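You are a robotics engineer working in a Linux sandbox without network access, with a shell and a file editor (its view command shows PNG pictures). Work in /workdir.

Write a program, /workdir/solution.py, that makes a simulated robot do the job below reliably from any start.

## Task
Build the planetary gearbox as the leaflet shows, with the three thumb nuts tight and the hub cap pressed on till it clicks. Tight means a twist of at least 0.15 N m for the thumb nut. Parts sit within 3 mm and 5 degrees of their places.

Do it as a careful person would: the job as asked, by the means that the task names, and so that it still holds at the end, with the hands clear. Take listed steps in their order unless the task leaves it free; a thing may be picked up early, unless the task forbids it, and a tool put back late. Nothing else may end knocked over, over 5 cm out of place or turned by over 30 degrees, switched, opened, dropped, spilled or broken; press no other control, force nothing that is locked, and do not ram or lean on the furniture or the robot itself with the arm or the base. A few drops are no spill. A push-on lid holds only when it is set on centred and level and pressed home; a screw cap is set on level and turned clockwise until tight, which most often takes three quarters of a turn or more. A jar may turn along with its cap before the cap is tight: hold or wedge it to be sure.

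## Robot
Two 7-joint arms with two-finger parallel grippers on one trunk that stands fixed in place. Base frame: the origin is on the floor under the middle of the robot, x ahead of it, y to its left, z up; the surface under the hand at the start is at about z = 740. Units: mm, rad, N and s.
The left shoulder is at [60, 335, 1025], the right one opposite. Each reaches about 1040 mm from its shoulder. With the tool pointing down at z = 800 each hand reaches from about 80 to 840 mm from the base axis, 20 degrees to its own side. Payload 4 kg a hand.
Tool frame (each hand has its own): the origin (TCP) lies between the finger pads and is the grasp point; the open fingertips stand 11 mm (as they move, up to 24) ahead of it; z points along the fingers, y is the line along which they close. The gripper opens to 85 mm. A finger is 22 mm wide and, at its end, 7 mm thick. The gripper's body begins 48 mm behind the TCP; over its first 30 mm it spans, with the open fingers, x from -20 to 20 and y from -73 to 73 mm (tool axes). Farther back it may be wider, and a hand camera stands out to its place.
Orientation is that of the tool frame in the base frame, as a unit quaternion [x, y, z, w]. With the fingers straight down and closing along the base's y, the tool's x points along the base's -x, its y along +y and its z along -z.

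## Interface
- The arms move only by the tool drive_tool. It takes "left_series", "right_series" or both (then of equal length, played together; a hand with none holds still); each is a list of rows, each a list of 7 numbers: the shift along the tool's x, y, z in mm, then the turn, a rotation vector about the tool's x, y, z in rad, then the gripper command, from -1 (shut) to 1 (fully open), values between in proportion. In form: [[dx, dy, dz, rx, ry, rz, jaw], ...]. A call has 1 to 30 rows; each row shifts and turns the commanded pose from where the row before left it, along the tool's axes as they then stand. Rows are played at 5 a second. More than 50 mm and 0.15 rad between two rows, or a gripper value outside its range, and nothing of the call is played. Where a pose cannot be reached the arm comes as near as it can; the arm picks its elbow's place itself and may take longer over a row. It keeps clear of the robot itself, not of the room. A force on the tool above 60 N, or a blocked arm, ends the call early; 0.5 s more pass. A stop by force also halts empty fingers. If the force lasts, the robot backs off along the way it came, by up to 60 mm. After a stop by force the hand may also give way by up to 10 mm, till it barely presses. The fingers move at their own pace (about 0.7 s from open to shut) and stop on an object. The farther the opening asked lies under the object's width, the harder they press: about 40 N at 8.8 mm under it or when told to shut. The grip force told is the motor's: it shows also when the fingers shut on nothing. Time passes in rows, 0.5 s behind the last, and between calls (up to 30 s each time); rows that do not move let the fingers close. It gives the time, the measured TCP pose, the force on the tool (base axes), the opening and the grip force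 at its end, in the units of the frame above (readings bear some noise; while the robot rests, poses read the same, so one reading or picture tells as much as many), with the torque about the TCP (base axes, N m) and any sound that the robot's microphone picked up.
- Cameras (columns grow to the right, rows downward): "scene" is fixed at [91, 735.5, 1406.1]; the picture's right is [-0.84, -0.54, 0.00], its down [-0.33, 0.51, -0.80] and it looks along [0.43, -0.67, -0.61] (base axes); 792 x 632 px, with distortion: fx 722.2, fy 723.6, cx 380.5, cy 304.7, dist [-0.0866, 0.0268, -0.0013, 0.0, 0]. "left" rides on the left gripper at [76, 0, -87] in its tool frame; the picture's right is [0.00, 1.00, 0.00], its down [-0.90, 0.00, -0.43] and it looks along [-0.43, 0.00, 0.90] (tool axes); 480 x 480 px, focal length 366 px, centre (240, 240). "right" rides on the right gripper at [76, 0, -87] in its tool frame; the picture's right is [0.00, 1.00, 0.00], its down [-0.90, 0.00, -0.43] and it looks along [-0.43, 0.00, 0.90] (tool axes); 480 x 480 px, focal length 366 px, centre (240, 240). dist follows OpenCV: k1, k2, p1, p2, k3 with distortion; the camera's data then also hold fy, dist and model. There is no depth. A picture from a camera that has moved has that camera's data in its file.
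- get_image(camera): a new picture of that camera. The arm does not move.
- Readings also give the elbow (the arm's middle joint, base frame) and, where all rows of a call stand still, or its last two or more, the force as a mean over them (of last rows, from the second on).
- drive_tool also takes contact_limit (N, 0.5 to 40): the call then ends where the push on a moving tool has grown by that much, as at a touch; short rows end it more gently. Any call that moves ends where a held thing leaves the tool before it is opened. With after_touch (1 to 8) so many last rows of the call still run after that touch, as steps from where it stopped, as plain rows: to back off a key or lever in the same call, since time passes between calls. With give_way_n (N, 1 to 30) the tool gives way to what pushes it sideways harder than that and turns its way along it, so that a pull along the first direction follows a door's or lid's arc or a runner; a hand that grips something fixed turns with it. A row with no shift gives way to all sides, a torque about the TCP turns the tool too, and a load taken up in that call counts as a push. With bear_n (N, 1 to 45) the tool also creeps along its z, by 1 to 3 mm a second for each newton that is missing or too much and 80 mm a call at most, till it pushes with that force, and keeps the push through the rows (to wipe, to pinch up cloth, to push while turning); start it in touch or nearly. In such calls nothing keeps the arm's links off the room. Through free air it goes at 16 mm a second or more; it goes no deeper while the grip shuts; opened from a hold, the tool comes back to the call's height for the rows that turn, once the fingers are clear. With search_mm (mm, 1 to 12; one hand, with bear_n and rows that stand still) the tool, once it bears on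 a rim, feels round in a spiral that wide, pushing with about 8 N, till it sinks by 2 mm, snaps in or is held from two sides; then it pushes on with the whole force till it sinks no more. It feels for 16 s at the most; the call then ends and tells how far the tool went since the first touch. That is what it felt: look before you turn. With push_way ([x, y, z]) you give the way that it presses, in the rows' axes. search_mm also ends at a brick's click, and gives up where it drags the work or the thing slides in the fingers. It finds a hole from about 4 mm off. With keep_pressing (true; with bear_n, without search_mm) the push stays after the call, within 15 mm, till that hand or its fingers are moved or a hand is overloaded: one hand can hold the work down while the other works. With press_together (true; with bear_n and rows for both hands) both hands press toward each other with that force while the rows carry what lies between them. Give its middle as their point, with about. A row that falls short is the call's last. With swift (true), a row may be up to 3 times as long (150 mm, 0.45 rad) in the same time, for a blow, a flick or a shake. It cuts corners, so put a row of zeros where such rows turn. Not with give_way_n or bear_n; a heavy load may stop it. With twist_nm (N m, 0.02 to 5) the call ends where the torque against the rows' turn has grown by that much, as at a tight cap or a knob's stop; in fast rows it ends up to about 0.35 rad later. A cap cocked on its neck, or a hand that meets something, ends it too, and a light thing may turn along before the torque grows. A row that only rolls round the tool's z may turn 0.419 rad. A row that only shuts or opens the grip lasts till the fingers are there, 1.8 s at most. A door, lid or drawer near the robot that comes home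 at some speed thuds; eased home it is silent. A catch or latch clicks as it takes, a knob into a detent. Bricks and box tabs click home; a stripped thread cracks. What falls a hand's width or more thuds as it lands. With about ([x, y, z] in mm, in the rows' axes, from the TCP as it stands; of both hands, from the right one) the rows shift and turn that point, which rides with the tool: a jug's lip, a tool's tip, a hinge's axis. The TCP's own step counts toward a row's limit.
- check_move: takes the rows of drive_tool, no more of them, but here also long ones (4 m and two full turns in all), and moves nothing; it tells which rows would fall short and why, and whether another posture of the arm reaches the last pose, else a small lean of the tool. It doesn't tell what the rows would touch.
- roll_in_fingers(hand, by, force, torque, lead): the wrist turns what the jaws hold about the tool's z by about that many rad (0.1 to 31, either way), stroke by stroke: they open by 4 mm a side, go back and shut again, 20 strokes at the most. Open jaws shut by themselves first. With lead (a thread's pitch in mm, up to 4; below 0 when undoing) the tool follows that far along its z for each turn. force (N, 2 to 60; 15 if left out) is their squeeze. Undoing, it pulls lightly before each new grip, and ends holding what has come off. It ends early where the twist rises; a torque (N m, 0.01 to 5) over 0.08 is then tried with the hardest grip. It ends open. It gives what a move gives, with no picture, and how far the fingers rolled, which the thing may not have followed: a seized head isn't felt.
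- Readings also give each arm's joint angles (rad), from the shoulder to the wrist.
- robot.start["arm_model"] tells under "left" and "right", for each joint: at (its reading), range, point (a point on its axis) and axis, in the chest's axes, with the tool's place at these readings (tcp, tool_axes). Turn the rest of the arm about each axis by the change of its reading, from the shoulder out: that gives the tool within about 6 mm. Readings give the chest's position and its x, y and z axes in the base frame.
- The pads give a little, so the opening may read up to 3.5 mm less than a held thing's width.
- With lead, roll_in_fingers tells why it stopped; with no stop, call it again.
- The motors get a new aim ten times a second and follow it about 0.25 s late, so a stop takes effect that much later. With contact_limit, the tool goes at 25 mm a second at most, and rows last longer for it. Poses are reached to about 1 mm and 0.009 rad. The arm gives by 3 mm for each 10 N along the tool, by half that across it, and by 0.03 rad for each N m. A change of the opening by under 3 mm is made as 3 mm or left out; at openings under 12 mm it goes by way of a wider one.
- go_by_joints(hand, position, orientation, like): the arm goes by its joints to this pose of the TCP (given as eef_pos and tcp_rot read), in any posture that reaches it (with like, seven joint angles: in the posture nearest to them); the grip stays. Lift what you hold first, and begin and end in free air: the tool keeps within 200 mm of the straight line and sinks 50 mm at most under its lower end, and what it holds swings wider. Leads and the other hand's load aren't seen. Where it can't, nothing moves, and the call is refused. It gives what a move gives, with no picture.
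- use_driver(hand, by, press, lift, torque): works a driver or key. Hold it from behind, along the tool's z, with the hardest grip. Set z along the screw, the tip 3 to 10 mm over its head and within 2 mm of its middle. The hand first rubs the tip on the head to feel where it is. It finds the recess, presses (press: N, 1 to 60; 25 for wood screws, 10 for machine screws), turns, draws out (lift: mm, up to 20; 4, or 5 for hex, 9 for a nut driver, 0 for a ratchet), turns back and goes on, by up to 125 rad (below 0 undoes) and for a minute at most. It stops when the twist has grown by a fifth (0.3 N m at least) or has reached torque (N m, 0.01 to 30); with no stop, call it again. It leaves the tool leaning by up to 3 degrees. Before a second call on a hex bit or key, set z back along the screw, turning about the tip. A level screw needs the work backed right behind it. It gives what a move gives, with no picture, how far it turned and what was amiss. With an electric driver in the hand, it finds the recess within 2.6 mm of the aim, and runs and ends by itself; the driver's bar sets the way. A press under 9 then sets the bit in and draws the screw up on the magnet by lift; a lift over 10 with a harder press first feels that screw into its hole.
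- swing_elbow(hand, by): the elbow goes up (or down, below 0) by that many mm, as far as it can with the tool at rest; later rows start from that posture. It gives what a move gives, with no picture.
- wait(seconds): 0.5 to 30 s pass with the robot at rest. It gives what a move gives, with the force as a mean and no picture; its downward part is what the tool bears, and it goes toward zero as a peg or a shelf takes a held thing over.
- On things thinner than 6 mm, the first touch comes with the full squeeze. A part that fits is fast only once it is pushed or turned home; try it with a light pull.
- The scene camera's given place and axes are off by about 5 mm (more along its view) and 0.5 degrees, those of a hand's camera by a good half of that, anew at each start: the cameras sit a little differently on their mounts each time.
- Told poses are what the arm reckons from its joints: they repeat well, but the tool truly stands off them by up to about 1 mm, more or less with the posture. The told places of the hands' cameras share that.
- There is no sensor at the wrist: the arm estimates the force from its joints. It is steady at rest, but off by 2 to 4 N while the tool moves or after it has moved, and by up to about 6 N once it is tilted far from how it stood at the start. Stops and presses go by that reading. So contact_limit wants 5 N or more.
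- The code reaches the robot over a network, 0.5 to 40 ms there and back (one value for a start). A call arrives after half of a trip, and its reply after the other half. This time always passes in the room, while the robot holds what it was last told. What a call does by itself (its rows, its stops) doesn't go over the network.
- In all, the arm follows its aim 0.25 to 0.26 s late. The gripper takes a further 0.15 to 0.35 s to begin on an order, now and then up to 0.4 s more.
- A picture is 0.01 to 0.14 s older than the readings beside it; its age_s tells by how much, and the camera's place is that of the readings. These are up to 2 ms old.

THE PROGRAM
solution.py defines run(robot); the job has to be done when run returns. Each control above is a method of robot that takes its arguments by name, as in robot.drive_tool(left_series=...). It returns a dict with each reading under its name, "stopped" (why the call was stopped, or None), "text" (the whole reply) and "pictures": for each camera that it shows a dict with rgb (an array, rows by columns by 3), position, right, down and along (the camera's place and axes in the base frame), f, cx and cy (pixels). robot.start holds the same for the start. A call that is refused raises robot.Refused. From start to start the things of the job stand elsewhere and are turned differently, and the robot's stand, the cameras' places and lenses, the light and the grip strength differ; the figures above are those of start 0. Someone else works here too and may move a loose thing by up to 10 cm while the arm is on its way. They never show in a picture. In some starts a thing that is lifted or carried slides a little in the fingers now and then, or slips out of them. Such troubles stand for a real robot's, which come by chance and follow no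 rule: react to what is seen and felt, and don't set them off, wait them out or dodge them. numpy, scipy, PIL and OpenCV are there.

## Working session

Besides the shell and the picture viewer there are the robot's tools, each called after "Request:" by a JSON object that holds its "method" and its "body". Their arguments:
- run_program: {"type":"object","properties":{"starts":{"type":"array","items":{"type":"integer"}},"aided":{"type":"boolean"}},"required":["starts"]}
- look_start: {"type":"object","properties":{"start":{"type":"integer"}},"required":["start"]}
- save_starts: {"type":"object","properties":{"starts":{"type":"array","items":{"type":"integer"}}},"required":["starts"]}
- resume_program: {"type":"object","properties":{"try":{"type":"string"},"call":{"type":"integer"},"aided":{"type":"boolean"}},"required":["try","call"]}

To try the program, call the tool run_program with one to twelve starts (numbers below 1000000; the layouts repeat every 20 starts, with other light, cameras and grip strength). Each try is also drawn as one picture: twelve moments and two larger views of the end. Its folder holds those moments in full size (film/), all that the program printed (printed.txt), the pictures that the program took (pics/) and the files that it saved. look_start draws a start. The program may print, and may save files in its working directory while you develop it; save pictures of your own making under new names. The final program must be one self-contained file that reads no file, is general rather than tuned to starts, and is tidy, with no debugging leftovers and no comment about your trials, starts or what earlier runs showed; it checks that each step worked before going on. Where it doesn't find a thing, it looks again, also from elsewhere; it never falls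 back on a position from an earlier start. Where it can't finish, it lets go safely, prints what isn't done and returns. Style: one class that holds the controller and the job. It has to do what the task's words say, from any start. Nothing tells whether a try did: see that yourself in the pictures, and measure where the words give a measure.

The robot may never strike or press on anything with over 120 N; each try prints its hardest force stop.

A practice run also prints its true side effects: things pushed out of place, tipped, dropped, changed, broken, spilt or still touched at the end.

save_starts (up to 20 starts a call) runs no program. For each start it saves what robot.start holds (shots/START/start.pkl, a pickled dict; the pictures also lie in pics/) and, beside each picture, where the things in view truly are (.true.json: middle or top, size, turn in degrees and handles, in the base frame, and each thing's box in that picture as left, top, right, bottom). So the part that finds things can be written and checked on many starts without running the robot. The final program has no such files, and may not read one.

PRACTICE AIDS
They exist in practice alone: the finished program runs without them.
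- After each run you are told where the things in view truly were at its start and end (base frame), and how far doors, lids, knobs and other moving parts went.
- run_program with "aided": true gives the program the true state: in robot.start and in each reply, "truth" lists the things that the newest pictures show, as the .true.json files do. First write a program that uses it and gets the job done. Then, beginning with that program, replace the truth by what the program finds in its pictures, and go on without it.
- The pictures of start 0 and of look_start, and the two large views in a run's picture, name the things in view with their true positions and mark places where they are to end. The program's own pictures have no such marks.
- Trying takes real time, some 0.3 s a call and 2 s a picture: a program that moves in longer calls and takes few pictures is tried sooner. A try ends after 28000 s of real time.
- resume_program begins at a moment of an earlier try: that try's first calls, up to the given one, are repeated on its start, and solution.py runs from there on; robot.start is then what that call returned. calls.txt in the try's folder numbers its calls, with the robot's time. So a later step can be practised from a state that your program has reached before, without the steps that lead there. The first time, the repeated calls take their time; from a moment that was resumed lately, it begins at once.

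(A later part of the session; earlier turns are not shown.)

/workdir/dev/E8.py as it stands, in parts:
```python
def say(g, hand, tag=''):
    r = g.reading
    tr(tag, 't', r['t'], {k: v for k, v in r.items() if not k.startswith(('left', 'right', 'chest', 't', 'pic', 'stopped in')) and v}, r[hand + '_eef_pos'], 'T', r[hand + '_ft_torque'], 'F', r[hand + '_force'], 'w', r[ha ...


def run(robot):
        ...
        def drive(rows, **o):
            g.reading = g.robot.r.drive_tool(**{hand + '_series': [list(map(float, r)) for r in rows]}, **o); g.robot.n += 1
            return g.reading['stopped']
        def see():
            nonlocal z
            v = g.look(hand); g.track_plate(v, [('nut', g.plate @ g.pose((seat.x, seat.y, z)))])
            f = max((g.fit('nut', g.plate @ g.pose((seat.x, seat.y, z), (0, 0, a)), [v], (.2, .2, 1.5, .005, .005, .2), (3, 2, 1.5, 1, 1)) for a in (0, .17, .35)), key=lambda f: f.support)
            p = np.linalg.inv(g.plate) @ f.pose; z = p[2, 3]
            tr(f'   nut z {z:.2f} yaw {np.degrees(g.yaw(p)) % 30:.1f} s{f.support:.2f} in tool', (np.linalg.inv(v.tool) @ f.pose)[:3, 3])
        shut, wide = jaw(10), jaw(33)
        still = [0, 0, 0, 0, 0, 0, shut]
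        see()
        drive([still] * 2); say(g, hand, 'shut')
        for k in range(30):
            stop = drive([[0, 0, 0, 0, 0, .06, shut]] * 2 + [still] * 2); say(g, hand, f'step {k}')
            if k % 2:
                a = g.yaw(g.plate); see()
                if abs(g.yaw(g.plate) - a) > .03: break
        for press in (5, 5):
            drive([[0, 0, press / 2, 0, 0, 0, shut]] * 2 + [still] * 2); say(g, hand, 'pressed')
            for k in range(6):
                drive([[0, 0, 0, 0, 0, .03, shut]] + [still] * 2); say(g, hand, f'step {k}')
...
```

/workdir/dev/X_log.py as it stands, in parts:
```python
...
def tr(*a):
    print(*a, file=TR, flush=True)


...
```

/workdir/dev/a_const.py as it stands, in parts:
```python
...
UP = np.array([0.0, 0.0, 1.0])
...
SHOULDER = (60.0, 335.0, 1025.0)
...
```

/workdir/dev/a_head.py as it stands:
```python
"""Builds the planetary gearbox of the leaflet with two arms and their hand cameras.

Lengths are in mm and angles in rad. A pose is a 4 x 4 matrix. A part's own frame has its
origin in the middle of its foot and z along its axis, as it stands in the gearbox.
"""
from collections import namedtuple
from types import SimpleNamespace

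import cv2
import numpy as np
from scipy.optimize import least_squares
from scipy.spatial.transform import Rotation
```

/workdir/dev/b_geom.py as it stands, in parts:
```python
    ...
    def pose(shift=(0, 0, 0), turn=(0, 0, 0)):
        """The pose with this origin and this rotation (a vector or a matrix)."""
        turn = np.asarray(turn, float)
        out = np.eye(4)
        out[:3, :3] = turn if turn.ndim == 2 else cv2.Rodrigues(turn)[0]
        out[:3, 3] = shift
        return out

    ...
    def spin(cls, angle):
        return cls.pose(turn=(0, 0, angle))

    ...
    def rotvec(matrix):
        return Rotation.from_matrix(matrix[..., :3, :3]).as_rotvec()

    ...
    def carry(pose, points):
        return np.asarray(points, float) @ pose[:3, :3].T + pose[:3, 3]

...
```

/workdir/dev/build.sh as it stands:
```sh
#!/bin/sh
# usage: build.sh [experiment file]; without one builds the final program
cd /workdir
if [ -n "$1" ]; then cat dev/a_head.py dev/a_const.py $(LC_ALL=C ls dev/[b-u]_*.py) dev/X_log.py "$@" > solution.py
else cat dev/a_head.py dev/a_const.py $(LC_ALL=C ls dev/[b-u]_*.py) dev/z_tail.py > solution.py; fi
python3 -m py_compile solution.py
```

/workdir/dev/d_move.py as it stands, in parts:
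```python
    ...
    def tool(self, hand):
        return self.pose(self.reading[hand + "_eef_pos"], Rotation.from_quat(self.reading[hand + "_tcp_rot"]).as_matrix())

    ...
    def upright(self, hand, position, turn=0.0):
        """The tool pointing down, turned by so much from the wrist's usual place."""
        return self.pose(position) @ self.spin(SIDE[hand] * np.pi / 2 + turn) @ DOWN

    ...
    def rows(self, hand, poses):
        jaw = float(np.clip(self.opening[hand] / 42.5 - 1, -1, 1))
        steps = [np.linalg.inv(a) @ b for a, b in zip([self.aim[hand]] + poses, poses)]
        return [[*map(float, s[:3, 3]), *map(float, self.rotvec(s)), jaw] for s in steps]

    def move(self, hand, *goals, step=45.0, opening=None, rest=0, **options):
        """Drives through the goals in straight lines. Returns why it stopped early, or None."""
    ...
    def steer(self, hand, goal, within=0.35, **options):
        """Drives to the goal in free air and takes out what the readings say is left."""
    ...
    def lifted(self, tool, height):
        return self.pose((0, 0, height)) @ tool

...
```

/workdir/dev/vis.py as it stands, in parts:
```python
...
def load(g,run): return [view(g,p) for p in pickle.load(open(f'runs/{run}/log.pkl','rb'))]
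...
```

```bash
cd /workdir; cat runs/017*/trace.txt | sed "s/{}//; s/ real.*//; s/  plate v[0-9]*/ pl/" | cut -c1-200
```

```text
 pl [0.05 0.23 0.17] [-0.    0.01  0.  ] s0.70 n306
   nut z 42.96 yaw 26.6 s0.64 in tool [-0.02 -0.41 28.27]
shut t 550.6  [561.2, -2.5, 811.7] T [-0.05, 0.19, 0.09] F [0.2, 1.8, 0.3] w 25.0 26.8 turn 130.2
step 0 t 552.0  [561.2, -2.5, 811.7] T [-0.17, 0.19, 0.16] F [-1.9, 1.9, -0.2] w 25.0 26.6 turn 123.7
step 1 t 553.3  [561.3, -2.5, 811.6] T [-0.4, 0.26, 0.07] F [-2.4, 3.4, 0.5] w 25.0 26.9 turn 116.2
 pl [ 0.   -0.09 -0.12] [-0.01 -0.02 -0.08] s0.76 n245
   nut z 42.97 yaw 12.9 s0.62 in tool [-0.03  0.16 28.26]
step 2 t 554.7  [561.3, -2.4, 811.6] T [-0.04, 0.39, 0.21] F [-0.5, 1.5, -0.3] w 25.0 26.7 turn 109.7
step 3 t 556.0  [561.4, -2.5, 811.6] T [0.03, 0.14, 0.15] F [-0.2, -0.3, -1.2] w 25.0 26.9 turn 102.9
 pl [ 0.02 -0.02  0.04] [-0.01 -0.02 -0.04] s0.78 n234
   nut z 42.96 yaw 30.0 s0.66 in tool [-0.06  0.24 28.22]
step 4 t 557.4  [561.6, -2.4, 811.5] T [0.07, 0.35, 0.16] F [1.9, 0.3, -1.0] w 25.0 26.5 turn 96.3
step 5 t 558.8  [561.7, -2.4, 811.5] T [0.15, 0.11, 0.18] F [0.6, 0.5, 0.2] w 25.0 26.8 turn 89.3
 pl [-0.09  0.11 -0.05] [ 0.01 -0.01 -0.05] s0.79 n234
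   nut z 42.95 yaw 24.4 s0.68 in tool [-0.42  0.23 28.17]
step 6 t 560.1  [561.5, -2.4, 811.4] T [-0.09, 0.16, 0.12] F [1.4, 1.2, 0.6] w 25.0 27.0 turn 82.4
step 7 t 561.5  [561.7, -2.4, 811.4] T [-0.29, 0.15, 0.09] F [1.1, 2.3, -0.3] w 25.0 26.7 turn 75.4
 pl [-0.07  0.05 -0.08] [ 0.03 -0.   -0.02] s0.77 n280
   nut z 42.94 yaw 24.8 s0.68 in tool [-0.47  0.22 28.15]
step 8 t 562.9  [561.7, -2.6, 811.4] T [-0.07, 0.24, 0.17] F [1.4, 0.2, -0.5] w 25.0 27.1 turn 68.7
step 9 t 564.2  [561.6, -2.6, 811.4] T [-0.22, 0.27, 0.14] F [1.9, 1.2, -0.1] w 25.0 26.6 turn 61.8
 pl [-0.09 -0.    0.07] [-0.01  0.01  0.  ] s0.77 n264
   nut z 42.97 yaw 23.6 s0.67 in tool [-0.52  0.28 28.06]
step 10 t 565.6  [561.8, -2.7, 811.3] T [-0.09, 0.02, 0.22] F [1.0, 0.5, -0.3] w 25.0 26.8 turn 55.0
step 11 t 566.9  [561.6, -2.6, 811.3] T [0.03, 0.25, 0.1] F [1.5, 0.4, -0.5] w 25.0 26.8 turn 48.1
 pl [-0.03  0.01 -0.02] [ 0.01 -0.01  0.  ] s0.75 n234
   nut z 42.98 yaw 23.2 s0.70 in tool [-0.57  0.31 27.96]
step 12 t 568.3  [561.5, -2.6, 811.2] T [-0.12, -0.02, 0.06] F [-0.2, 0.6, -0.2] w 25.0 26.4 turn 40.8
step 13 t 569.6  [561.6, -2.7, 811.2] T [0.09, 0.27, 0.14] F [0.6, 0.1, 0.3] w 25.0 27.6 turn 34.1
 pl [ 0.    0.09 -0.03] [ 0.   -0.02 -0.  ] s0.72 n231
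   nut z 43.06 yaw 23.3 s0.63 in tool [-0.57  0.31 27.8 ]
step 14 t 571.0  [561.4, -2.7, 811.2] T [0.05, 0.29, 0.14] F [0.9, 0.4, 0.9] w 25.0 26.4 turn 27.3
step 15 t 572.4  [561.3, -2.5, 811.1] T [-0.03, 0.03, 0.2] F [0.0, 0.8, 0.3] w 25.0 26.5 turn 20.5
 pl [-0.12  0.03 -0.11] [-0.02  0.   -0.03] s0.71 n243
   nut z 43.19 yaw 23.4 s0.70 in tool [-0.1   0.33 27.69]
step 16 t 573.8  [561.4, -2.5, 811.1] T [-0.01, 0.24, 0.14] F [1.3, 0.7, -2.6] w 25.0 27.0 turn 13.5
step 17 t 575.1  [561.4, -2.6, 811.1] T [-0.12, 0.22, 0.16] F [1.3, 1.3, -0.8] w 25.0 26.6 turn 6.6
 pl [0.06 0.11 0.08] [ 0.    0.01 -0.03] s0.72 n238
   nut z 43.00 yaw 23.9 s0.71 in tool [-0.34  0.34 27.81]
step 18 t 576.5  [561.3, -2.6, 810.9] T [0.04, 0.08, 0.02] F [0.3, 1.0, -0.7] w 25.0 26.3 turn -0.1
step 19 t 577.8  [561.4, -3.0, 810.9] T [0.0, 0.33, 0.11] F [-1.3, 0.4, -0.7] w 25.0 26.7 turn -7.1
 pl [ 0.05 -0.04 -0.01] [-0.01  0.01 -0.08] s0.73 n211
   nut z 42.61 yaw 23.8 s0.68 in tool [-0.5   0.34 28.03]
step 20 t 579.2  [561.2, -3.1, 810.8] T [-0.06, 0.24, 0.1] F [-2.2, 0.7, -1.0] w 25.0 27.0 turn -14.2
step 21 t 580.5  [561.9, -2.6, 811.0] T [-0.19, 0.19, 0.1] F [0.5, 1.5, -1.0] w 25.0 26.5 turn -21.0
 pl [0.48 0.33 0.02] [-0.01  0.   -0.34] s0.69 n233
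   nut z 42.51 yaw 24.1 s0.68 in tool [-0.2   0.34 28.2 ]
step 22 t 581.9  [561.9, -2.5, 811.0] T [-0.04, -0.1, 0.05] F [-0.3, 0.3, -0.7] w 25.0 27.1 turn -27.7
step 23 t 583.3  [561.7, -2.7, 811.0] T [0.07, -0.03, 0.15] F [0.3, 0.5, -1.5] w 25.0 26.9 turn -34.5
 pl [ 0.03 -0.01  0.07] [-0.01  0.   -0.01] s0.68 n222
   nut z 42.55 yaw 23.1 s0.64 in tool [-0.34  0.33 28.1 ]
step 24 t 584.7  [562.0, -2.6, 811.0] T [-0.08, 0.27, 0.01] F [1.0, 2.3, -0.8] w 25.0 26.4 turn -41.7
step 25 t 586.7  [561.6, -2.9, 811.0] T [-0.19, 0.17, 0.03] F [0.6, 0.6, 0.0] w 25.0 26.5 turn -48.5
 pl [ 0.16 -0.01 -0.08] [-0.03 -0.01 -0.18] s0.62 n217
   nut z 42.64 yaw 23.8 s0.64 in tool [-0.52  0.29 28.09]
step 26 t 588.1  [562.1, -2.5, 811.1] T [0.05, 0.18, 0.05] F [1.4, -0.6, 0.3] w 25.0 26.2 turn -55.4
step 27 t 589.5  [562.2, -2.4, 811.3] T [0.2, 0.16, 0.0] F [0.4, -0.6, -2.2] w 25.0 26.8 turn -62.0
 pl [-0.02 -0.    0.  ] [-0.01 -0.01  0.  ] s0.65 n208
   nut z 42.70 yaw 23.7 s0.57 in tool [ 0.34  0.31 28.31]
step 28 t 590.9  [562.2, -2.7, 811.5] T [-0.18, 0.24, 0.11] F [1.5, 2.0, -0.6] w 25.0 26.7 turn -68.8
step 29 t 592.2  [562.4, -3.1, 811.6] T [0.15, 0.1, 0.19] F [1.0, -0.7, -0.5] w 25.0 27.1 turn -76.0
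 pl [-0.35  0.14 -0.1 ] [ 0.    0.01 -1.22] s0.65 n216
   nut z 42.75 yaw 23.1 s0.60 in tool [ 0.84  0.23 28.67]
pressed t 593.6  [562.5, -3.1, 811.5] T [0.2, 0.21, 0.19] F [-1.8, 1.3, 5.2] w 25.0 27.3 turn -76.0
step 0 t 594.7  [562.7, -3.0, 811.4] T [0.03, 0.25, 0.14] F [-1.5, 2.8, 4.0] w 25.0 26.9 turn -77.7
step 1 t 595.8  [562.7, -3.0, 811.3] T [0.21, 0.15, 0.17] F [-0.4, 0.4, 3.7] w 25.0 26.9 turn -79.2
 pl [ 0.07  0.04 -0.02] [-0.    0.   -0.07] s0.67 n219
   nut z 42.71 yaw 23.5 s0.58 in tool [ 1.1   0.18 28.42]
step 2 t 597.0  [562.7, -3.1, 811.1] T [0.02, 0.21, 0.2] F [0.3, 0.6, 4.1] w 25.0 26.4 turn -80.9
step 3 t 598.1  [562.7, -3.3, 811.1] T [-0.34, 0.27, 0.23] F [-0.3, 4.2, 4.6] w 25.0 25.7 turn -82.7
 pl [-0.03 -0.17  0.1 ] [ 0.01 -0.01 -0.  ] s0.66 n211
   nut z 42.66 yaw 23.2 s0.59 in tool [ 1.07  0.13 28.17]
step 4 t 599.4  [562.6, -3.3, 810.9] T [0.04, 0.35, 0.25] F [1.9, 0.3, 3.8] w 25.0 27.3 turn -84.6
step 5 t 600.5  [562.7, -3.3, 810.8] T [-0.14, 0.21, 0.22] F [0.9, 0.7, 4.2] w 25.0 26.6 turn -86.4
 pl [-0.06  0.04 -0.  ] [0.01 0.   0.  ] s0.65 n216
   nut z 42.78 yaw 23.1 s0.58 in tool [ 1.17  0.13 27.75]
pressed t 601.9  [562.7, -3.3, 810.8] T [-0.12, 0.3, 0.15] F [-0.9, 2.4, 10.4] w 25.0 26.1 turn -86.6
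step 0 t 603.0  [562.7, -3.4, 810.3] T [-0.2, 0.07, 0.07] F [-2.2, 2.7, 10.4] w 25.0 27.2 turn -88.1
step 1 t 604.1  [562.8, -3.4, 809.9] T [-0.14, 0.1, 0.08] F [-2.4, 3.0, 9.1] w 25.0 26.7 turn -89.9
 pl [-0.   -0.01 -0.22] [-0.    0.01  0.01] s0.64 n210
   nut z 42.63 yaw 23.8 s0.58 in tool [ 1.24  0.21 27.24]
step 2 t 605.3  [563.2, -3.3, 809.5] T [-0.08, -0.04, 0.14] F [-3.1, 2.4, 10.1] w 25.0 26.6 turn -91.4
step 3 t 606.4  [563.3, -3.3, 809.2] T [0.08, 0.08, 0.04] F [-1.8, 1.4, 7.9] w 25.0 26.7 turn -93.2
 pl [ 0.18  0.17 -0.1 ] [ 0. -0. -0.] s0.63 n207
   nut z 42.68 yaw 23.1 s0.55 in tool [ 1.51  0.19 26.59]
step 4 t 607.6  [563.1, -3.4, 809.0] T [0.03, 0.25, 0.04] F [0.0, 1.9, 9.1] w 25.0 26.6 turn -95.2
step 5 t 608.8  [563.2, -3.5, 808.8] T [-0.03, 0.25, 0.15] F [-0.2, 2.6, 8.0] w 25.0 26.9 turn -96.8
 pl [-0.26 -0.21  0.14] [0.   0.   0.01] s0.62 n206
   nut z 42.69 yaw 23.7 s0.59 in tool [ 1.71  0.26 26.04]
 pl [-0.31  0.57 -0.07] [0.01 0.01 0.31] s0.60 n210
   nut z 42.67 yaw 23.3 s0.61 in tool [-0.11  0.11 25.86]
    #420 t629 roll_in_fingers {'by': 1.5, 'lead': 1.25, 'force': 15, 'torque': 0.2} pos[562.5  -2.9 808.4] F[ 0.2  1.8 -1.3] w37.4 stop=the twist at the wrist rose to the torque asked for
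roll t 628.6 {'stopped': 'the twist at the wrist rose to the torque asked for', 'fingers rolled': 0.035, 'strokes': 2} [562.5, -2.9, 808.4] T [-0.25, 0.03, -0.02] F [0.2, 1.8, -1.3] w 37.4 0.1 turn -1
 pl [-0.52 -0.02  0.12] [0.02 0.01 0.32] s0.63 n209
   nut z 42.68 yaw 25.4 s0.62 in tool [ 1.95  0.04 25.62]
```

```bash
cd /workdir
python3 - <<'EOF'
import pickle,numpy as np
for r in ['010_start0','013_start6','013_start7','013_start12']:
    d=pickle.load(open(f'runs/{r}/log.pkl','rb'))
    s={}
    for n,name,kw,out in d['calls']:
        for h in('left','right'):
            if out.get(h+'_grasp_force',0)>5: s.setdefault((h,round(out[h+'_width'])),[]).append(out[h+'_grasp_force'])
    print(r,{k:round(float(np.median(v)),1) for k,v in s.items()})
d=pickle.load(open(f'runs/013_start12/log.pkl','rb'))
T=np.array([out['left_ft_torque'] for n,name,kw,out in d['calls'] if 'left_series' in kw]); print(T.mean(0),T.std(0))
T=np.array([out['right_ft_torque'] for n,name,kw,out in d['calls'] if 'left_series' in kw]); print(T[20:40])
EOF
```

```text
010_start0 {('left', 22): 39.9, ('left', 20): 38.9}
013_start6 {('right', 22): 22.8, ('left', 22): 22.8, ('left', 20): 22.7, ('left', 40): 22.7, ('right', 40): 22.7, ('right', 14): 22.7, ('left', 14): 22.7, ('right', 64): 22.9}
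013_start7 {('left', 22): 32.9, ('left', 20): 32.6, ('right', 40): 32.8, ('left', 40): 32.7, ('right', 14): 32.5, ('left', 14): 32.9}
013_start12 {('left', 22): 26.9, ('left', 21): 26.8, ('left', 20): 27.0, ('left', 40): 26.8, ('right', 14): 26.9, ('left', 14): 26.6, ('right', 64): 26.7}
[0.00931034 0.09142857 0.01009852] [0.12946086 0.12793713 0.0685888 ]
[[ 0.    0.14  0.26]
 [ 0.01  0.11  0.26]
 [ 0.    0.12  0.26]
 [-0.01  0.12  0.26]
 [ 0.12  0.04  0.38]
 [-0.05  0.17  0.23]
 [-0.22  0.03  0.27]
 [-0.23  0.02  0.28]
 [-0.21  0.03  0.27]
 [-0.22  0.02  0.26]
 [-0.2   0.01  0.26]
 [-0.25  0.08  0.21]
 [-0.24  0.08  0.22]
 [-0.24  0.08  0.22]
 [-0.23  0.08  0.22]
 [-0.24  0.09  0.22]
 [-0.23  0.06  0.22]
 [-0.22  0.06  0.21]
 [-0.24  0.09  0.21]
 [-0.25  0.08  0.22]]
```

```bash
cd /workdir && python3 - <<'EOF'
s=open('dev/E8.py').read()
a=s.index("        see()\n        drive([still] * 2)"); b=s.index("    finally")
s=s[:a]+'''        shut = -1; still = [0, 0, 0, 0, 0, 0, shut]
        def turn(n, a, j, tag, **o):
            T = []
            for k in range(n):
                drive([[0, 0, 0, 0, 0, a, j]] + [[0, 0, 0, 0, 0, 0, j]] * 1, **o); T.append(g.reading[hand + '_ft_torque'][2])
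            say(g, hand, f'{tag} {np.array(T)} mean {np.mean(T[1:]):.2f}')
        drive([[0, 0, 0, 0, 0, 0.3, wide]] * 3)
        turn(6, .04, wide, 'free'); drive([[0, 0, 0, 0, 0, -.24, wide]])
        drive([still] * 2); drive([[0, 0, 0, 0, 0, .14, shut]] * 6)
        drive([[0, 0, 0, 0, 0, 0, wide]] + [[0, 0, 0, 0, 0, -.28, wide]] * 3 + [still] * 2)
        turn(6, .04, shut, 'slip'); see()
        for k in range(4):
            drive([[0, 0, 2.5, 0, 0, 0, shut]] + [still] * 2); say(g, hand, f'push {k}')
        drive([[0, 0, -8, 0, 0, 0, shut], [0, 0, 0, 0, 0, 0, wide], [0, 0, 0, 0, 0, -.24, wide], [0, 0, 0, 0, 0, 0, wide]]); see()
        g.aim[hand] = g.tool(hand); T0_ = g.pose((*g.carry(g.plate, (seat.x, seat.y, 0))[:2], 740 + z + 24.2 + 1.5), g.aim[hand][:3, :3])
        g.move(hand, T0_, opening=33, rest=1)
        drive([still] * 2); turn(6, .04, shut, 'deep slip'); see()
        drive([[0, 0, 0, 0, 0, 0, wide], [0, 0, 0, 0, 0, -.24, wide]])
        g.move(hand, g.lifted(T0_, 15), rest=1); g.move(hand, opening=14, rest=1); j = jaw(14)
        g.move(hand, g.lifted(T0_, 9), step=2, contact_limit=8); say(g, hand, 'touch')
        drive([[0, 0, 2.5, 0, 0, 0, j]] * 4 + [[0, 0, 0, 0, 0, 0, j]] * 2); say(g, hand, 'top')
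        turn(6, .04, j, 'top slip'); see()
        drive([[0, 0, -5, 0, 0, 0, j]] * 3 + [[0, 0, 0, 0, 0, -.24, wide], [0, 0, 0, 0, 0, 0, wide]]); see()
        g.aim[hand] = g.tool(hand); g.move(hand, g.lifted(T0_, 1), opening=33, rest=1)
        for tq in (0.25, 0.35):
            g.reading = g.robot.roll_in_fingers(hand=hand, by=.5, lead=1.25, force=60, torque=tq); say(g, hand, 'roll')
            see()
'''+s[b:]
open('dev/E8.py','w').write(s)
EOF
sh dev/build.sh dev/E8.py
```

```text
(no output)
```

Request:
{"method": "resume_program", "body": {"try": "016_start12", "call": 387}}

```text
start 12: the program ran to its end; ended at 611 s after 53 calls; force stops 0; side effects: none; picture: runs/018_start12/film.png
truly, at the start (base frame, mm): gearbox plate middle [528.0, -10.0, 766.0], turned -80.0 degrees; ball bearing middle [344.0, 325.0, 758.0], turned -87.0 degrees; ball bearing middle [346.0, 266.0, 758.0], turned -87.0 degrees; ball bearing middle [349.0, 206.0, 758.0], turned -87.0 degrees; ball bearing middle [352.0, 146.0, 758.0], turned -87.0 degrees; planet gear middle [420.0, 334.0, 756.0], turned 173.0 degrees; gear spacer middle [589.0, 263.0, 758.0], turned -119.0 degrees; planet gear middle [418.0, 239.0, 756.0], turned -76.0 degrees; gear spacer middle [482.0, 185.0, 758.0], turned 45.0 degrees; planet gear middle [421.0, 138.0, 756.0], turned -28.0 degrees; gear spacer middle [494.0, 131.0, 758.0], turned 85.0 degrees; sun gear middle [498.0, 272.0, 761.0], turned -80.0 degrees; ring gear middle [503.0, -183.0, 756.0], turned -88.0 degrees; spider plate middle [565.0, -343.0, 758.0], turned -73.0 degrees; hand wheel middle [404.0, -364.0, 772.0], turned -165.0 degrees; thumb nut middle [404.0, -166.0, 756.0], turned -77.0 degrees
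truly, at the end (base frame, mm): gearbox plate middle [526.0, -9.0, 766.0], turned -80.0 degrees; planet gear middle [561.0, -3.0, 757.0], turned 94.0 degrees; gear spacer middle [562.0, -3.0, 766.0], turned 158.0 degrees; planet gear middle [504.0, 19.0, 757.0], turned -27.0 degrees; gear spacer middle [514.0, -43.0, 766.0], turned -9.0 degrees; planet gear middle [514.0, -42.0, 757.0], turned -27.0 degrees; gear spacer middle [504.0, 19.0, 766.0], turned 124.0 degrees; sun gear middle [526.0, -9.0, 762.0], turned -60.0 degrees; ring gear middle [526.0, -9.0, 757.0], turned -137.0 degrees; spider plate middle [535.0, -7.0, 779.0], turned -80.0 degrees; hand wheel middle [404.0, -364.0, 772.0], turned -165.0 degrees; thumb nut middle [404.0, -166.0, 756.0], turned -77.0 degrees; thumb nut middle [562.0, -3.0, 790.0], turned -133.0 degrees; thumb nut middle [370.0, -276.0, 756.0], turned -93.0 degrees; hub cap middle [288.0, -314.0, 748.0], turned -175.0 degrees; leaflet middle [788.0, -81.0, 873.0], turned -98.0 degrees
```

```bash
cd /workdir; cat runs/018*/trace.txt | sed "s/{}//; s/ real.*//; s/  plate v[0-9]*/ pl/" | cut -c1-250
```

```text
free [-0.05 -0.09 -0.12  0.03 -0.03 -0.06] mean -0.05 t 555.9  [561.9, -2.9, 811.9] T [0.15, 0.21, -0.06] F [1.3, -0.6, -0.8] w 33.1 0.1 turn 65.0
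slip [0.1  0.09 0.12 0.15 0.12 0.12] mean 0.12 t 568.4  [561.8, -2.8, 811.5] T [-0.08, 0.04, 0.12] F [1.3, 1.2, -0.9] w 25.0 26.9 turn 65.4
 pl [-0.69  0.27 -0.17] [ 0.   -0.   -0.18] s0.76 n280
   nut z 43.07 yaw 24.0 s0.66 in tool [-1.26  0.32 28.27]
push 0 t 569.6  [561.8, -2.8, 811.5] T [-0.01, 0.09, 0.08] F [-0.2, 1.9, 3.9] w 25.0 26.5 turn 65.3
push 1 t 570.7  [561.8, -2.9, 811.5] T [0.01, 0.13, 0.05] F [-1.2, 2.7, 7.1] w 25.0 27.3 turn 65.3
push 2 t 571.8  [561.9, -2.9, 811.5] T [-0.01, 0.19, -0.03] F [-2.9, 3.8, 11.7] w 25.0 26.8 turn 65.2
push 3 t 572.9  [562.4, -3.0, 810.4] T [0.04, 0.16, -0.04] F [-3.4, 3.7, 13.4] w 25.0 27.5 turn 65.0
 pl [ 0.09 -0.35  0.02] [ 0.02 -0.01 -0.01] s0.76 n277
   nut z 43.03 yaw 23.5 s0.71 in tool [-0.59  0.15 25.58]
deep slip [0.14 0.07 0.06 0.07 0.14 0.24] mean 0.12 t 582.5  [561.5, -2.9, 809.2] T [-0.07, 0.24, 0.24] F [2.4, 1.0, -0.2] w 25.0 27.0 turn 65.3
 pl [-0.03  0.14  0.01] [0.   0.   0.01] s0.76 n279
   nut z 43.01 yaw 23.7 s0.66 in tool [-0.91  0.31 25.99]
    #387 t587 drive_tool {'contact_limit': 8} pos[561.3  -2.7 821.7] F[-0.5  1.4  5.3] w13.7 stop=None
touch t 587.3  [561.3, -2.7, 821.7] T [-0.06, 0.17, -0.17] F [-0.5, 1.4, 5.3] w 13.7 0.0 turn 78.6
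top t 589.0  [561.2, -3.1, 821.5] T [0.06, 0.33, -0.14] F [-5.1, 3.0, 20.4] w 14.0 0.4 turn 78.6
top slip [-0.09  0.01  0.05  0.04  0.02  0.09] mean 0.04 t 594.6  [563.5, -4.6, 821.4] T [-0.01, 0.47, 0.09] F [-2.1, 1.7, 17.4] w 13.7 0.5 turn 65.2
 pl [0.38 0.09 0.04] [-0.    0.01 -0.04] s0.80 n258
   nut z 43.04 yaw 22.9 s0.59 in tool [-3.15 -0.79 38.11]
 pl [-0.15  0.05  0.04] [ 0.01 -0.01  0.  ] s0.77 n289
   nut z 43.06 yaw 21.9 s0.69 in tool [-0.33  0.22 39.86]
    #399 t604 roll_in_fingers {'by': 0.5, 'lead': 1.25, 'force': 60, 'torque': 0.25} pos[561.1  -2.4 809.7] F[ 0.7  0.4 -0.8] w36.7 stop=None
roll t 604.1 {'fingers rolled': 0.506, 'strokes': 1} [561.1, -2.4, 809.7] T [0.14, 0.17, 0.0] F [0.7, 0.4, -0.8] w 36.7 0.1 turn 50.4
 pl [-0.05  0.21 -0.1 ] [-0.01 -0.02  0.04] s0.74 n248
   nut z 42.94 yaw 22.5 s0.72 in tool [-0.26  0.22 26.57]
    #401 t610 roll_in_fingers {'by': 0.5, 'lead': 1.25, 'force': 60, 'torque': 0.35} pos[561.   -2.3 809.6] F[ 1.9  1.1 -0.6] w37.4 stop=None
roll t 610.5 {'fingers rolled': 0.506, 'strokes': 1} [561.0, -2.3, 809.6] T [0.03, 0.32, 0.03] F [1.9, 1.1, -0.6] w 37.4 0.1 turn 21.8
 pl [-0.11  0.04  0.  ] [-0.02 -0.01 -0.05] s0.69 n231
   nut z 43.09 yaw 22.8 s0.69 in tool [-0.04  0.28 26.32]
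```

```bash
cd /workdir
python3 - <<'EOF'
s=open('dev/E8.py').read()
a=s.index("        shut = -1; still"); b=s.index("    finally")
s=s[:a]+'''        drive([[0, 0, 0, 0, 0, 0, shut]]); shut = jaw(22)
        drive([[0, 0, 0, 0, 0, 0, wide]]); see()
        g.aim[hand] = g.tool(hand)
        spot = g.carry(g.plate, (seat.x, seat.y, z + 14.2 + 24.2))
        T = g.upright(hand, spot, 1.7)
        g.move(hand, g.lifted(g.aim[hand], 14), g.lifted(T, 4), opening=33, rest=1); g.move(hand, opening=15, rest=1)
        F = lambda: np.array(g.reading[hand + '_force']); Q = lambda: g.reading[hand + '_ft_torque'][2]
        base, f0 = [], []
        for k in range(4):
            T = T @ g.spin(.1); g.move(hand, g.lifted(T, 3), rest=1); base.append(Q()); f0.append(F())
        f0 = np.mean(f0, 0); tr('base', np.array(base), f0)
        g.steer(hand, g.lifted(T, 2))
        lean = np.zeros(3)
        def go():
            P = g.pose(lean) @ T
            drive(g.rows(hand, [P, P, P])); g.aim[hand] = P
        for k in range(7):
            f = F() - f0
            if f[2] > 39: break
            lean += (*(0.3 * f[:2]), -min(7, 0.6 * (43 - f[2])))
            go(); tr('push', lean, F() - f0, g.tool(hand)[:3, 3] - spot, np.degrees(g.rotvec(g.tool(hand) @ np.linalg.inv(T))))
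        for k in range(12):
            f = F() - f0
            lean += (*(0.8 * (spot - g.tool(hand)[:3, 3])[:2]), -0.3 * (43 - f[2]))
            T = T @ g.spin(.14)
            go(); tr('turn', lean, F() - f0, g.tool(hand)[:3, 3] - spot, f'Q {Q() - np.mean(base):.2f}', np.degrees(g.rotvec(g.tool(hand) @ np.linalg.inv(T))), g.reading['left_width'], g.reading.get('sound'), g.reading['stopped'])
            if k % 2: see()
        for s in (.66, .33, 0):
            P = g.pose(lean * s) @ T; drive(g.rows(hand, [P])); g.aim[hand] = P
        g.move(hand, g.lifted(T, 10), rest=1); g.move(hand, opening=40); see()
'''+s[b:]
open('dev/E8.py','w').write(s)
EOF
sh dev/build.sh dev/E8.py
```

```text
(no output)
```

Request:
{"method": "resume_program", "body": {"try": "016_start12", "call": 387}}

```text
start 12: the program ran to its end; ended at 583 s after 38 calls; force stops 0; side effects: none; picture: runs/019_start12/film.png
truly, at the start (base frame, mm): gearbox plate middle [528.0, -10.0, 766.0], turned -80.0 degrees; ball bearing middle [344.0, 325.0, 758.0], turned -87.0 degrees; ball bearing middle [346.0, 266.0, 758.0], turned -87.0 degrees; ball bearing middle [349.0, 206.0, 758.0], turned -87.0 degrees; ball bearing middle [352.0, 146.0, 758.0], turned -87.0 degrees; planet gear middle [420.0, 334.0, 756.0], turned 173.0 degrees; gear spacer middle [589.0, 263.0, 758.0], turned -119.0 degrees; planet gear middle [418.0, 239.0, 756.0], turned -76.0 degrees; gear spacer middle [482.0, 185.0, 758.0], turned 45.0 degrees; planet gear middle [421.0, 138.0, 756.0], turned -28.0 degrees; gear spacer middle [494.0, 131.0, 758.0], turned 85.0 degrees; sun gear middle [498.0, 272.0, 761.0], turned -80.0 degrees; ring gear middle [503.0, -183.0, 756.0], turned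 -88.0 degrees; spider plate middle [565.0, -343.0, 758.0], turned -73.0 degrees; hand wheel middle [404.0, -364.0, 772.0], turned -165.0 degrees; thumb nut middle [404.0, -166.0, 756.0], turned -77.0 degrees
truly, at the end (base frame, mm): gearbox plate middle [527.0, -9.0, 766.0], turned -80.0 degrees; planet gear middle [561.0, -3.0, 757.0], turned 95.0 degrees; gear spacer middle [562.0, -3.0, 766.0], turned 158.0 degrees; planet gear middle [504.0, 19.0, 757.0], turned -27.0 degrees; gear spacer middle [514.0, -43.0, 766.0], turned -9.0 degrees; planet gear middle [514.0, -42.0, 757.0], turned -27.0 degrees; gear spacer middle [504.0, 19.0, 766.0], turned 124.0 degrees; sun gear middle [526.0, -9.0, 762.0], turned -60.0 degrees; ring gear middle [526.0, -9.0, 757.0], turned -137.0 degrees; spider plate middle [535.0, -7.0, 779.0], turned -80.0 degrees; hand wheel middle [404.0, -364.0, 772.0], turned -165.0 degrees; thumb nut middle [404.0, -166.0, 756.0], turned -77.0 degrees; thumb nut middle [562.0, -3.0, 790.0], turned -141.0 degrees; thumb nut middle [370.0, -276.0, 756.0], turned -93.0 degrees; hub cap middle [288.0, -314.0, 748.0], turned -175.0 degrees; leaflet middle [788.0, -81.0, 873.0], turned -98.0 degrees
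```

```bash
cd /workdir; cat runs/019*/trace.txt | sed "s/{}//; s/ real.*//; s/  plate v[0-9]*/ pl/" | cut -c1-250
```

```text
 pl [ 0.06  0.31 -0.05] [-0.01  0.01 -0.04] s0.70 n303
   nut z 42.93 yaw 26.4 s0.64 in tool [-0.85 -0.57 28.3 ]
base [0.07 0.08 0.03 0.  ] [ 0.38  0.2  -0.6 ]
push [-0.2   0.09 -7.  ] [-1.27  2.4  11.8 ] [-0.03 -0.42 -0.09] [ 0.1  -0.13  0.  ]
push [ -0.58   0.81 -14.  ] [-3.77  2.9  22.3 ] [-0.03 -0.42 -0.19] [ 0.08 -0.24 -0.11]
push [ -1.72   1.68 -21.  ] [-5.08  3.5  32.6 ] [-0.13 -0.52 -0.19] [-0.18 -0.44 -0.11]
push [ -3.24   2.73 -27.24] [-6.67  4.2  40.2 ] [-0.23 -0.42 -0.29] [-0.21 -0.67 -0.23]
turn [ -3.05   3.06 -28.08] [-5.88  4.7  42.1 ] [1.17 1.58 0.01] Q -0.20 [-0.63 -0.22 -0.  ] 10.1 None None
turn [ -3.99   1.8  -28.35] [-3.67  7.4  39.  ] [ 0.97  0.78 -1.99] Q -0.18 [-0.08 -0.69 -0.02] 26.5 None None
 pl [-0.3  -0.11 -0.03] [-0.03 -0.   -0.13] s0.79 n270
   nut z 43.08 yaw 10.3 s0.44 in tool [-1.01  1.6  36.27]
turn [ -4.76   1.17 -29.55] [-4.47  6.7  41.7 ] [ 0.27 -0.22 -0.59] Q -0.09 [-0.17 -1.16 -0.04] 13.3 None None
turn [ -4.97   1.34 -29.94] [-3.67  4.5  43.9 ] [ 0.17 -0.32 -0.69] Q -0.02 [-0.15 -1.19  0.42] 13.3 None None
 pl [-0.16  0.06 -0.2 ] [ 0.01 -0.02 -0.03] s0.76 n251
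   nut z 43.04 yaw 24.9 s0.54 in tool [-1.18  0.73 37.79]
turn [ -5.11   1.59 -29.67] [-2.77  6.7  42.4 ] [-0.03 -0.52 -0.69] Q 0.03 [-0.23 -1.17  0.34] 13.3 None None
turn [ -5.08   2.01 -29.85] [-4.67  4.9  43.2 ] [ 0.47 -0.82 -0.49] Q 0.08 [-0.13 -0.86  0.3 ] 13.7 None None
 pl [ 0.16 -0.03  0.07] [-0.01 -0.02 -0.  ] s0.73 n249
   nut z 43.20 yaw 14.1 s0.55 in tool [-1.29  0.73 37.75]
turn [ -5.45   2.66 -29.79] [-2.08  2.8  39.7 ] [-0.13 -1.42 -0.69] Q 0.14 [-0.38 -0.72  0.22] 13.7 None None
turn [ -5.35   3.79 -30.78] [-3.38  0.7  42.8 ] [-0.73 -2.42 -0.49] Q 0.13 [-0.51 -0.62  0.24] 13.7 None None
 pl [-0.09  0.2   0.06] [-0.01 -0.   -0.02] s0.72 n252
   nut z 43.06 yaw 15.0 s0.50 in tool [-2.75 -0.4  37.84]
turn [ -4.76   5.72 -30.84] [-1.07  0.9   3.2 ] [-1.23 -2.52  0.01] Q -0.12 [-0.64 -0.5   0.3 ] 12.5 None stopped in row 3 (left hand): the held thing left the tool; the commanded pose is now the measured one
turn [ -3.77   7.74 -42.78] [-5.78  1.4  19.5 ] [ 0.17 -4.42 -0.09] Q -0.12 [-1.16 -0.43  0.14] 16.4 None None
 pl [-0.09 -0.01  0.12] [-0.    0.01 -0.06] s0.73 n228
   nut z 42.73 yaw 14.6 s0.61 in tool [-5.14  1.39 38.37]
turn [ -3.91  11.27 -49.83] [-6.38 -3.1  29.3 ] [-0.53 -5.62  0.11] Q 0.04 [-1.38 -0.65  0.1 ] 16.4 None None
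turn [ -3.48  15.76 -53.94] [-9.38 -8.1  35.2 ] [-1.63 -6.62  0.01] Q 0.01 [-1.74 -0.49  0.01] 16.8 None None
 pl [ 0.18  0.12 -0.03] [-0.    0.01 -0.01] s0.72 n256
   nut z 42.60 yaw 12.7 s0.63 in tool [-7.75  2.01 38.53]
 pl [-0.1  -0.06 -0.11] [-0.01 -0.   -0.01] s0.73 n363
   nut z 42.62 yaw 14.1 s0.70 in tool [-6.78  8.06 78.65]
```

```bash
cd /workdir && python3 - <<'EOF'
s=open('dev/E8.py').read()
a=s.index("        g.move(hand, g.lifted(g.aim[hand], 14)"); b=s.index("    finally")
s=s[:a]+'''        g.move(hand, g.lifted(g.aim[hand], 14), g.lifted(T, 4), opening=33, rest=1); g.move(hand, opening=0, rest=1)
        F = lambda: np.array(g.reading[hand + '_force']); Q = lambda: g.reading[hand + '_ft_torque'][2]
        g.steer(hand, g.lifted(T, 2))
        f0 = F(); tr('base', Q(), f0)
        inward = np.array(SHOULDER) * (1, 1, 0) - spot * (1, 1, 0); inward /= np.linalg.norm(inward)
        def rep(tag):
            tr(tag, g.reading['t'], F() - f0, g.tool(hand)[:3, 3] - spot, f'Q {Q():.2f}', np.degrees(g.rotvec(g.tool(hand) @ np.linalg.inv(T))), g.reading['left_width'], g.reading.get('sound'), g.reading['stopped'])
        l = T[:3, :3].T @ inward
        drive([[0, 0, 2, 0, 0, 0, -1]] * 2 + [[*(l * 1.25)[:2], 6, 0, 0, 0, -1]] * 4 + [[0, 0, 0, 0, 0, 0, -1]] * 2); rep('push')
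        A = g.pose(5 * inward - 26 * UP) @ T; g.aim[hand] = A
        for k in range(14):
            A = A @ g.spin(.14); T = T @ g.spin(.14)
            drive(g.rows(hand, [A, A])); g.aim[hand] = A; rep('turn')
            if k % 2: see()
        for s in (.66, .33, 0):
            P = g.pose((5 * inward - 26 * UP) * s) @ T; drive(g.rows(hand, [P])); g.aim[hand] = P
        g.move(hand, g.lifted(T, 10), rest=1); g.move(hand, opening=40); see()
'''+s[b:]
open('dev/E8.py','w').write(s)
EOF
sh dev/build.sh dev/E8.py
```

```text
(no output)
```

Request:
{"method": "resume_program", "body": {"try": "016_start12", "call": 387}}

```text
start 12: the program ran to its end; ended at 577 s after 37 calls; force stops 0; side effects: none; picture: runs/020_start12/film.png
truly, at the start (base frame, mm): gearbox plate middle [528.0, -10.0, 766.0], turned -80.0 degrees; ball bearing middle [344.0, 325.0, 758.0], turned -87.0 degrees; ball bearing middle [346.0, 266.0, 758.0], turned -87.0 degrees; ball bearing middle [349.0, 206.0, 758.0], turned -87.0 degrees; ball bearing middle [352.0, 146.0, 758.0], turned -87.0 degrees; planet gear middle [420.0, 334.0, 756.0], turned 173.0 degrees; gear spacer middle [589.0, 263.0, 758.0], turned -119.0 degrees; planet gear middle [418.0, 239.0, 756.0], turned -76.0 degrees; gear spacer middle [482.0, 185.0, 758.0], turned 45.0 degrees; planet gear middle [421.0, 138.0, 756.0], turned -28.0 degrees; gear spacer middle [494.0, 131.0, 758.0], turned 85.0 degrees; sun gear middle [498.0, 272.0, 761.0], turned -80.0 degrees; ring gear middle [503.0, -183.0, 756.0], turned -88.0 degrees; spider plate middle [565.0, -343.0, 758.0], turned -73.0 degrees; hand wheel middle [404.0, -364.0, 772.0], turned -165.0 degrees; thumb nut middle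 [404.0, -166.0, 756.0], turned -77.0 degrees
truly, at the end (base frame, mm): gearbox plate middle [527.0, -9.0, 766.0], turned -80.0 degrees; planet gear middle [561.0, -3.0, 757.0], turned 95.0 degrees; gear spacer middle [562.0, -3.0, 766.0], turned 158.0 degrees; planet gear middle [504.0, 19.0, 757.0], turned -27.0 degrees; gear spacer middle [514.0, -42.0, 766.0], turned -9.0 degrees; planet gear middle [514.0, -42.0, 757.0], turned -27.0 degrees; gear spacer middle [504.0, 19.0, 766.0], turned 124.0 degrees; sun gear middle [526.0, -9.0, 762.0], turned -59.0 degrees; ring gear middle [526.0, -9.0, 757.0], turned -137.0 degrees; spider plate middle [535.0, -7.0, 779.0], turned -80.0 degrees; hand wheel middle [404.0, -364.0, 772.0], turned -165.0 degrees; thumb nut middle [404.0, -166.0, 756.0], turned -77.0 degrees; thumb nut middle [562.0, -3.0, 790.0], turned -135.0 degrees; thumb nut middle [370.0, -276.0, 756.0], turned -93.0 degrees; hub cap middle [288.0, -314.0, 748.0], turned -175.0 degrees; leaflet middle [788.0, -81.0, 873.0], turned -98.0 degrees
```

```bash
cd /workdir; cat runs/020*/trace.txt | sed "s/{}//; s/ real.*//; s/  plate v[0-9]*/ pl/" | cut -c1-250
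```

```text
 pl [0.05 0.31 0.04] [-0.01  0.   -0.04] s0.70 n304
   nut z 42.93 yaw 26.3 s0.65 in tool [-0.86 -0.57 28.31]
base 0.1 [-0.3  0.9 -0.6]
push 560.4 [-4.9  2.4 39. ] [-0.82  0.78 -0.58] Q 0.06 [-0.43 -0.49 -0.29] 0.0 None None
turn 561.3 [-4.   1.9 38.5] [-0.62  0.78 -0.68] Q 0.00 [-0.46 -0.46  0.05] 0.0 None None
turn 562.3 [-3.   2.7 37.8] [-0.62  0.78 -0.68] Q -0.14 [-0.38 -0.43 -0.08] 0.0 None None
 pl [-0.3   0.05 -0.2 ] [ 0.01  0.   -0.12] s0.80 n234
   nut z 43.20 yaw 11.7 s0.49 in tool [ 0.07  0.61 37.65]
turn 563.3 [-1.9  2.3 39.2] [-0.52  0.78 -0.68] Q 0.15 [-0.29 -0.42  0.11] 0.0 None None
turn 564.2 [-3.1  3.2 37.7] [-0.52  0.58 -0.68] Q 0.13 [-0.32 -0.4   0.45] 0.0 None None
 pl [-0.1   0.02 -0.01] [ 0.01  0.01 -0.05] s0.81 n252
   nut z 43.41 yaw 26.0 s0.60 in tool [ 0.06  0.49 37.45]
turn 565.2 [-3.3  1.9 38. ] [-0.82 -0.42 -0.78] Q 0.13 [-0.49 -0.45  0.18] 0.0 None None
turn 566.1 [-2.4 -0.6 37.1] [-1.22 -1.52 -0.88] Q 0.14 [-0.37 -0.35  0.38] 0.0 None None
 pl [ 0.08  0.01 -0.14] [0.02 0.01 0.03] s0.78 n248
   nut z 43.10 yaw 22.8 s0.69 in tool [-0.59 -1.81 37.7 ]
turn 567.1 [-4.9 -0.8 37.1] [-1.92 -2.42 -0.68] Q 0.14 [-0.45 -0.43  0.23] 0.0 None None
turn 568.0 [-5.7 -0.3 37.5] [-2.52 -3.12 -0.88] Q 0.16 [-0.26 -0.25  0.15] 0.0 None None
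 pl [-0.21  0.02 -0.  ] [-0.    0.   -0.01] s0.75 n244
   nut z 43.08 yaw 22.3 s0.52 in tool [-1.82 -3.34 37.71]
turn 569.0 [-6.9 -1.2 35.4] [-2.92 -3.62 -0.88] Q 0.30 [-0.4  -0.42  0.21] 0.0 None None
turn 569.9 [-6.7 -1.3 37.8] [-4.22 -4.02 -0.78] Q 0.17 [-0.59 -0.42 -0.1 ] 0.0 None None
 pl [ 0.05  0.17 -0.08] [-0.01 -0.01 -0.05] s0.74 n245
   nut z 43.31 yaw 18.7 s0.68 in tool [-3.37 -4.78 37.65]
turn 570.9 [-7.9 -2.1 39.8] [-4.92 -4.62 -0.58] Q 0.19 [-0.53 -0.45 -0.08] 0.0 None None
turn 571.8 [-8.5 -1.2 39.1] [-5.62 -5.02 -0.98] Q 0.21 [-0.4  -0.57  0.15] 0.0 None None
 pl [-0.01 -0.05 -0.08] [-0.01 -0.01 -0.04] s0.72 n265
   nut z 43.34 yaw 21.9 s0.58 in tool [-5.3  -4.95 37.51]
turn 572.8 [-11.1  -0.9  38.5] [-6.12 -5.12 -0.98] Q 0.30 [-0.42 -0.22  0.07] 0.0 None None
turn 573.8 [-11.5  -1.3  39. ] [-6.42 -5.22 -0.78] Q 0.24 [-0.5 -0.1  0.1] 0.0 None None
 pl [0.22 0.18 0.24] [-0.01 -0.01 -0.03] s0.74 n264
   nut z 43.41 yaw 18.8 s0.63 in tool [-7.13 -4.48 37.35]
 pl [ 0.11  0.03 -0.01] [ 0.   -0.01  0.  ] s0.71 n285
   nut z 42.66 yaw 19.5 s0.63 in tool [ 0.47 -0.28 48.95]
```

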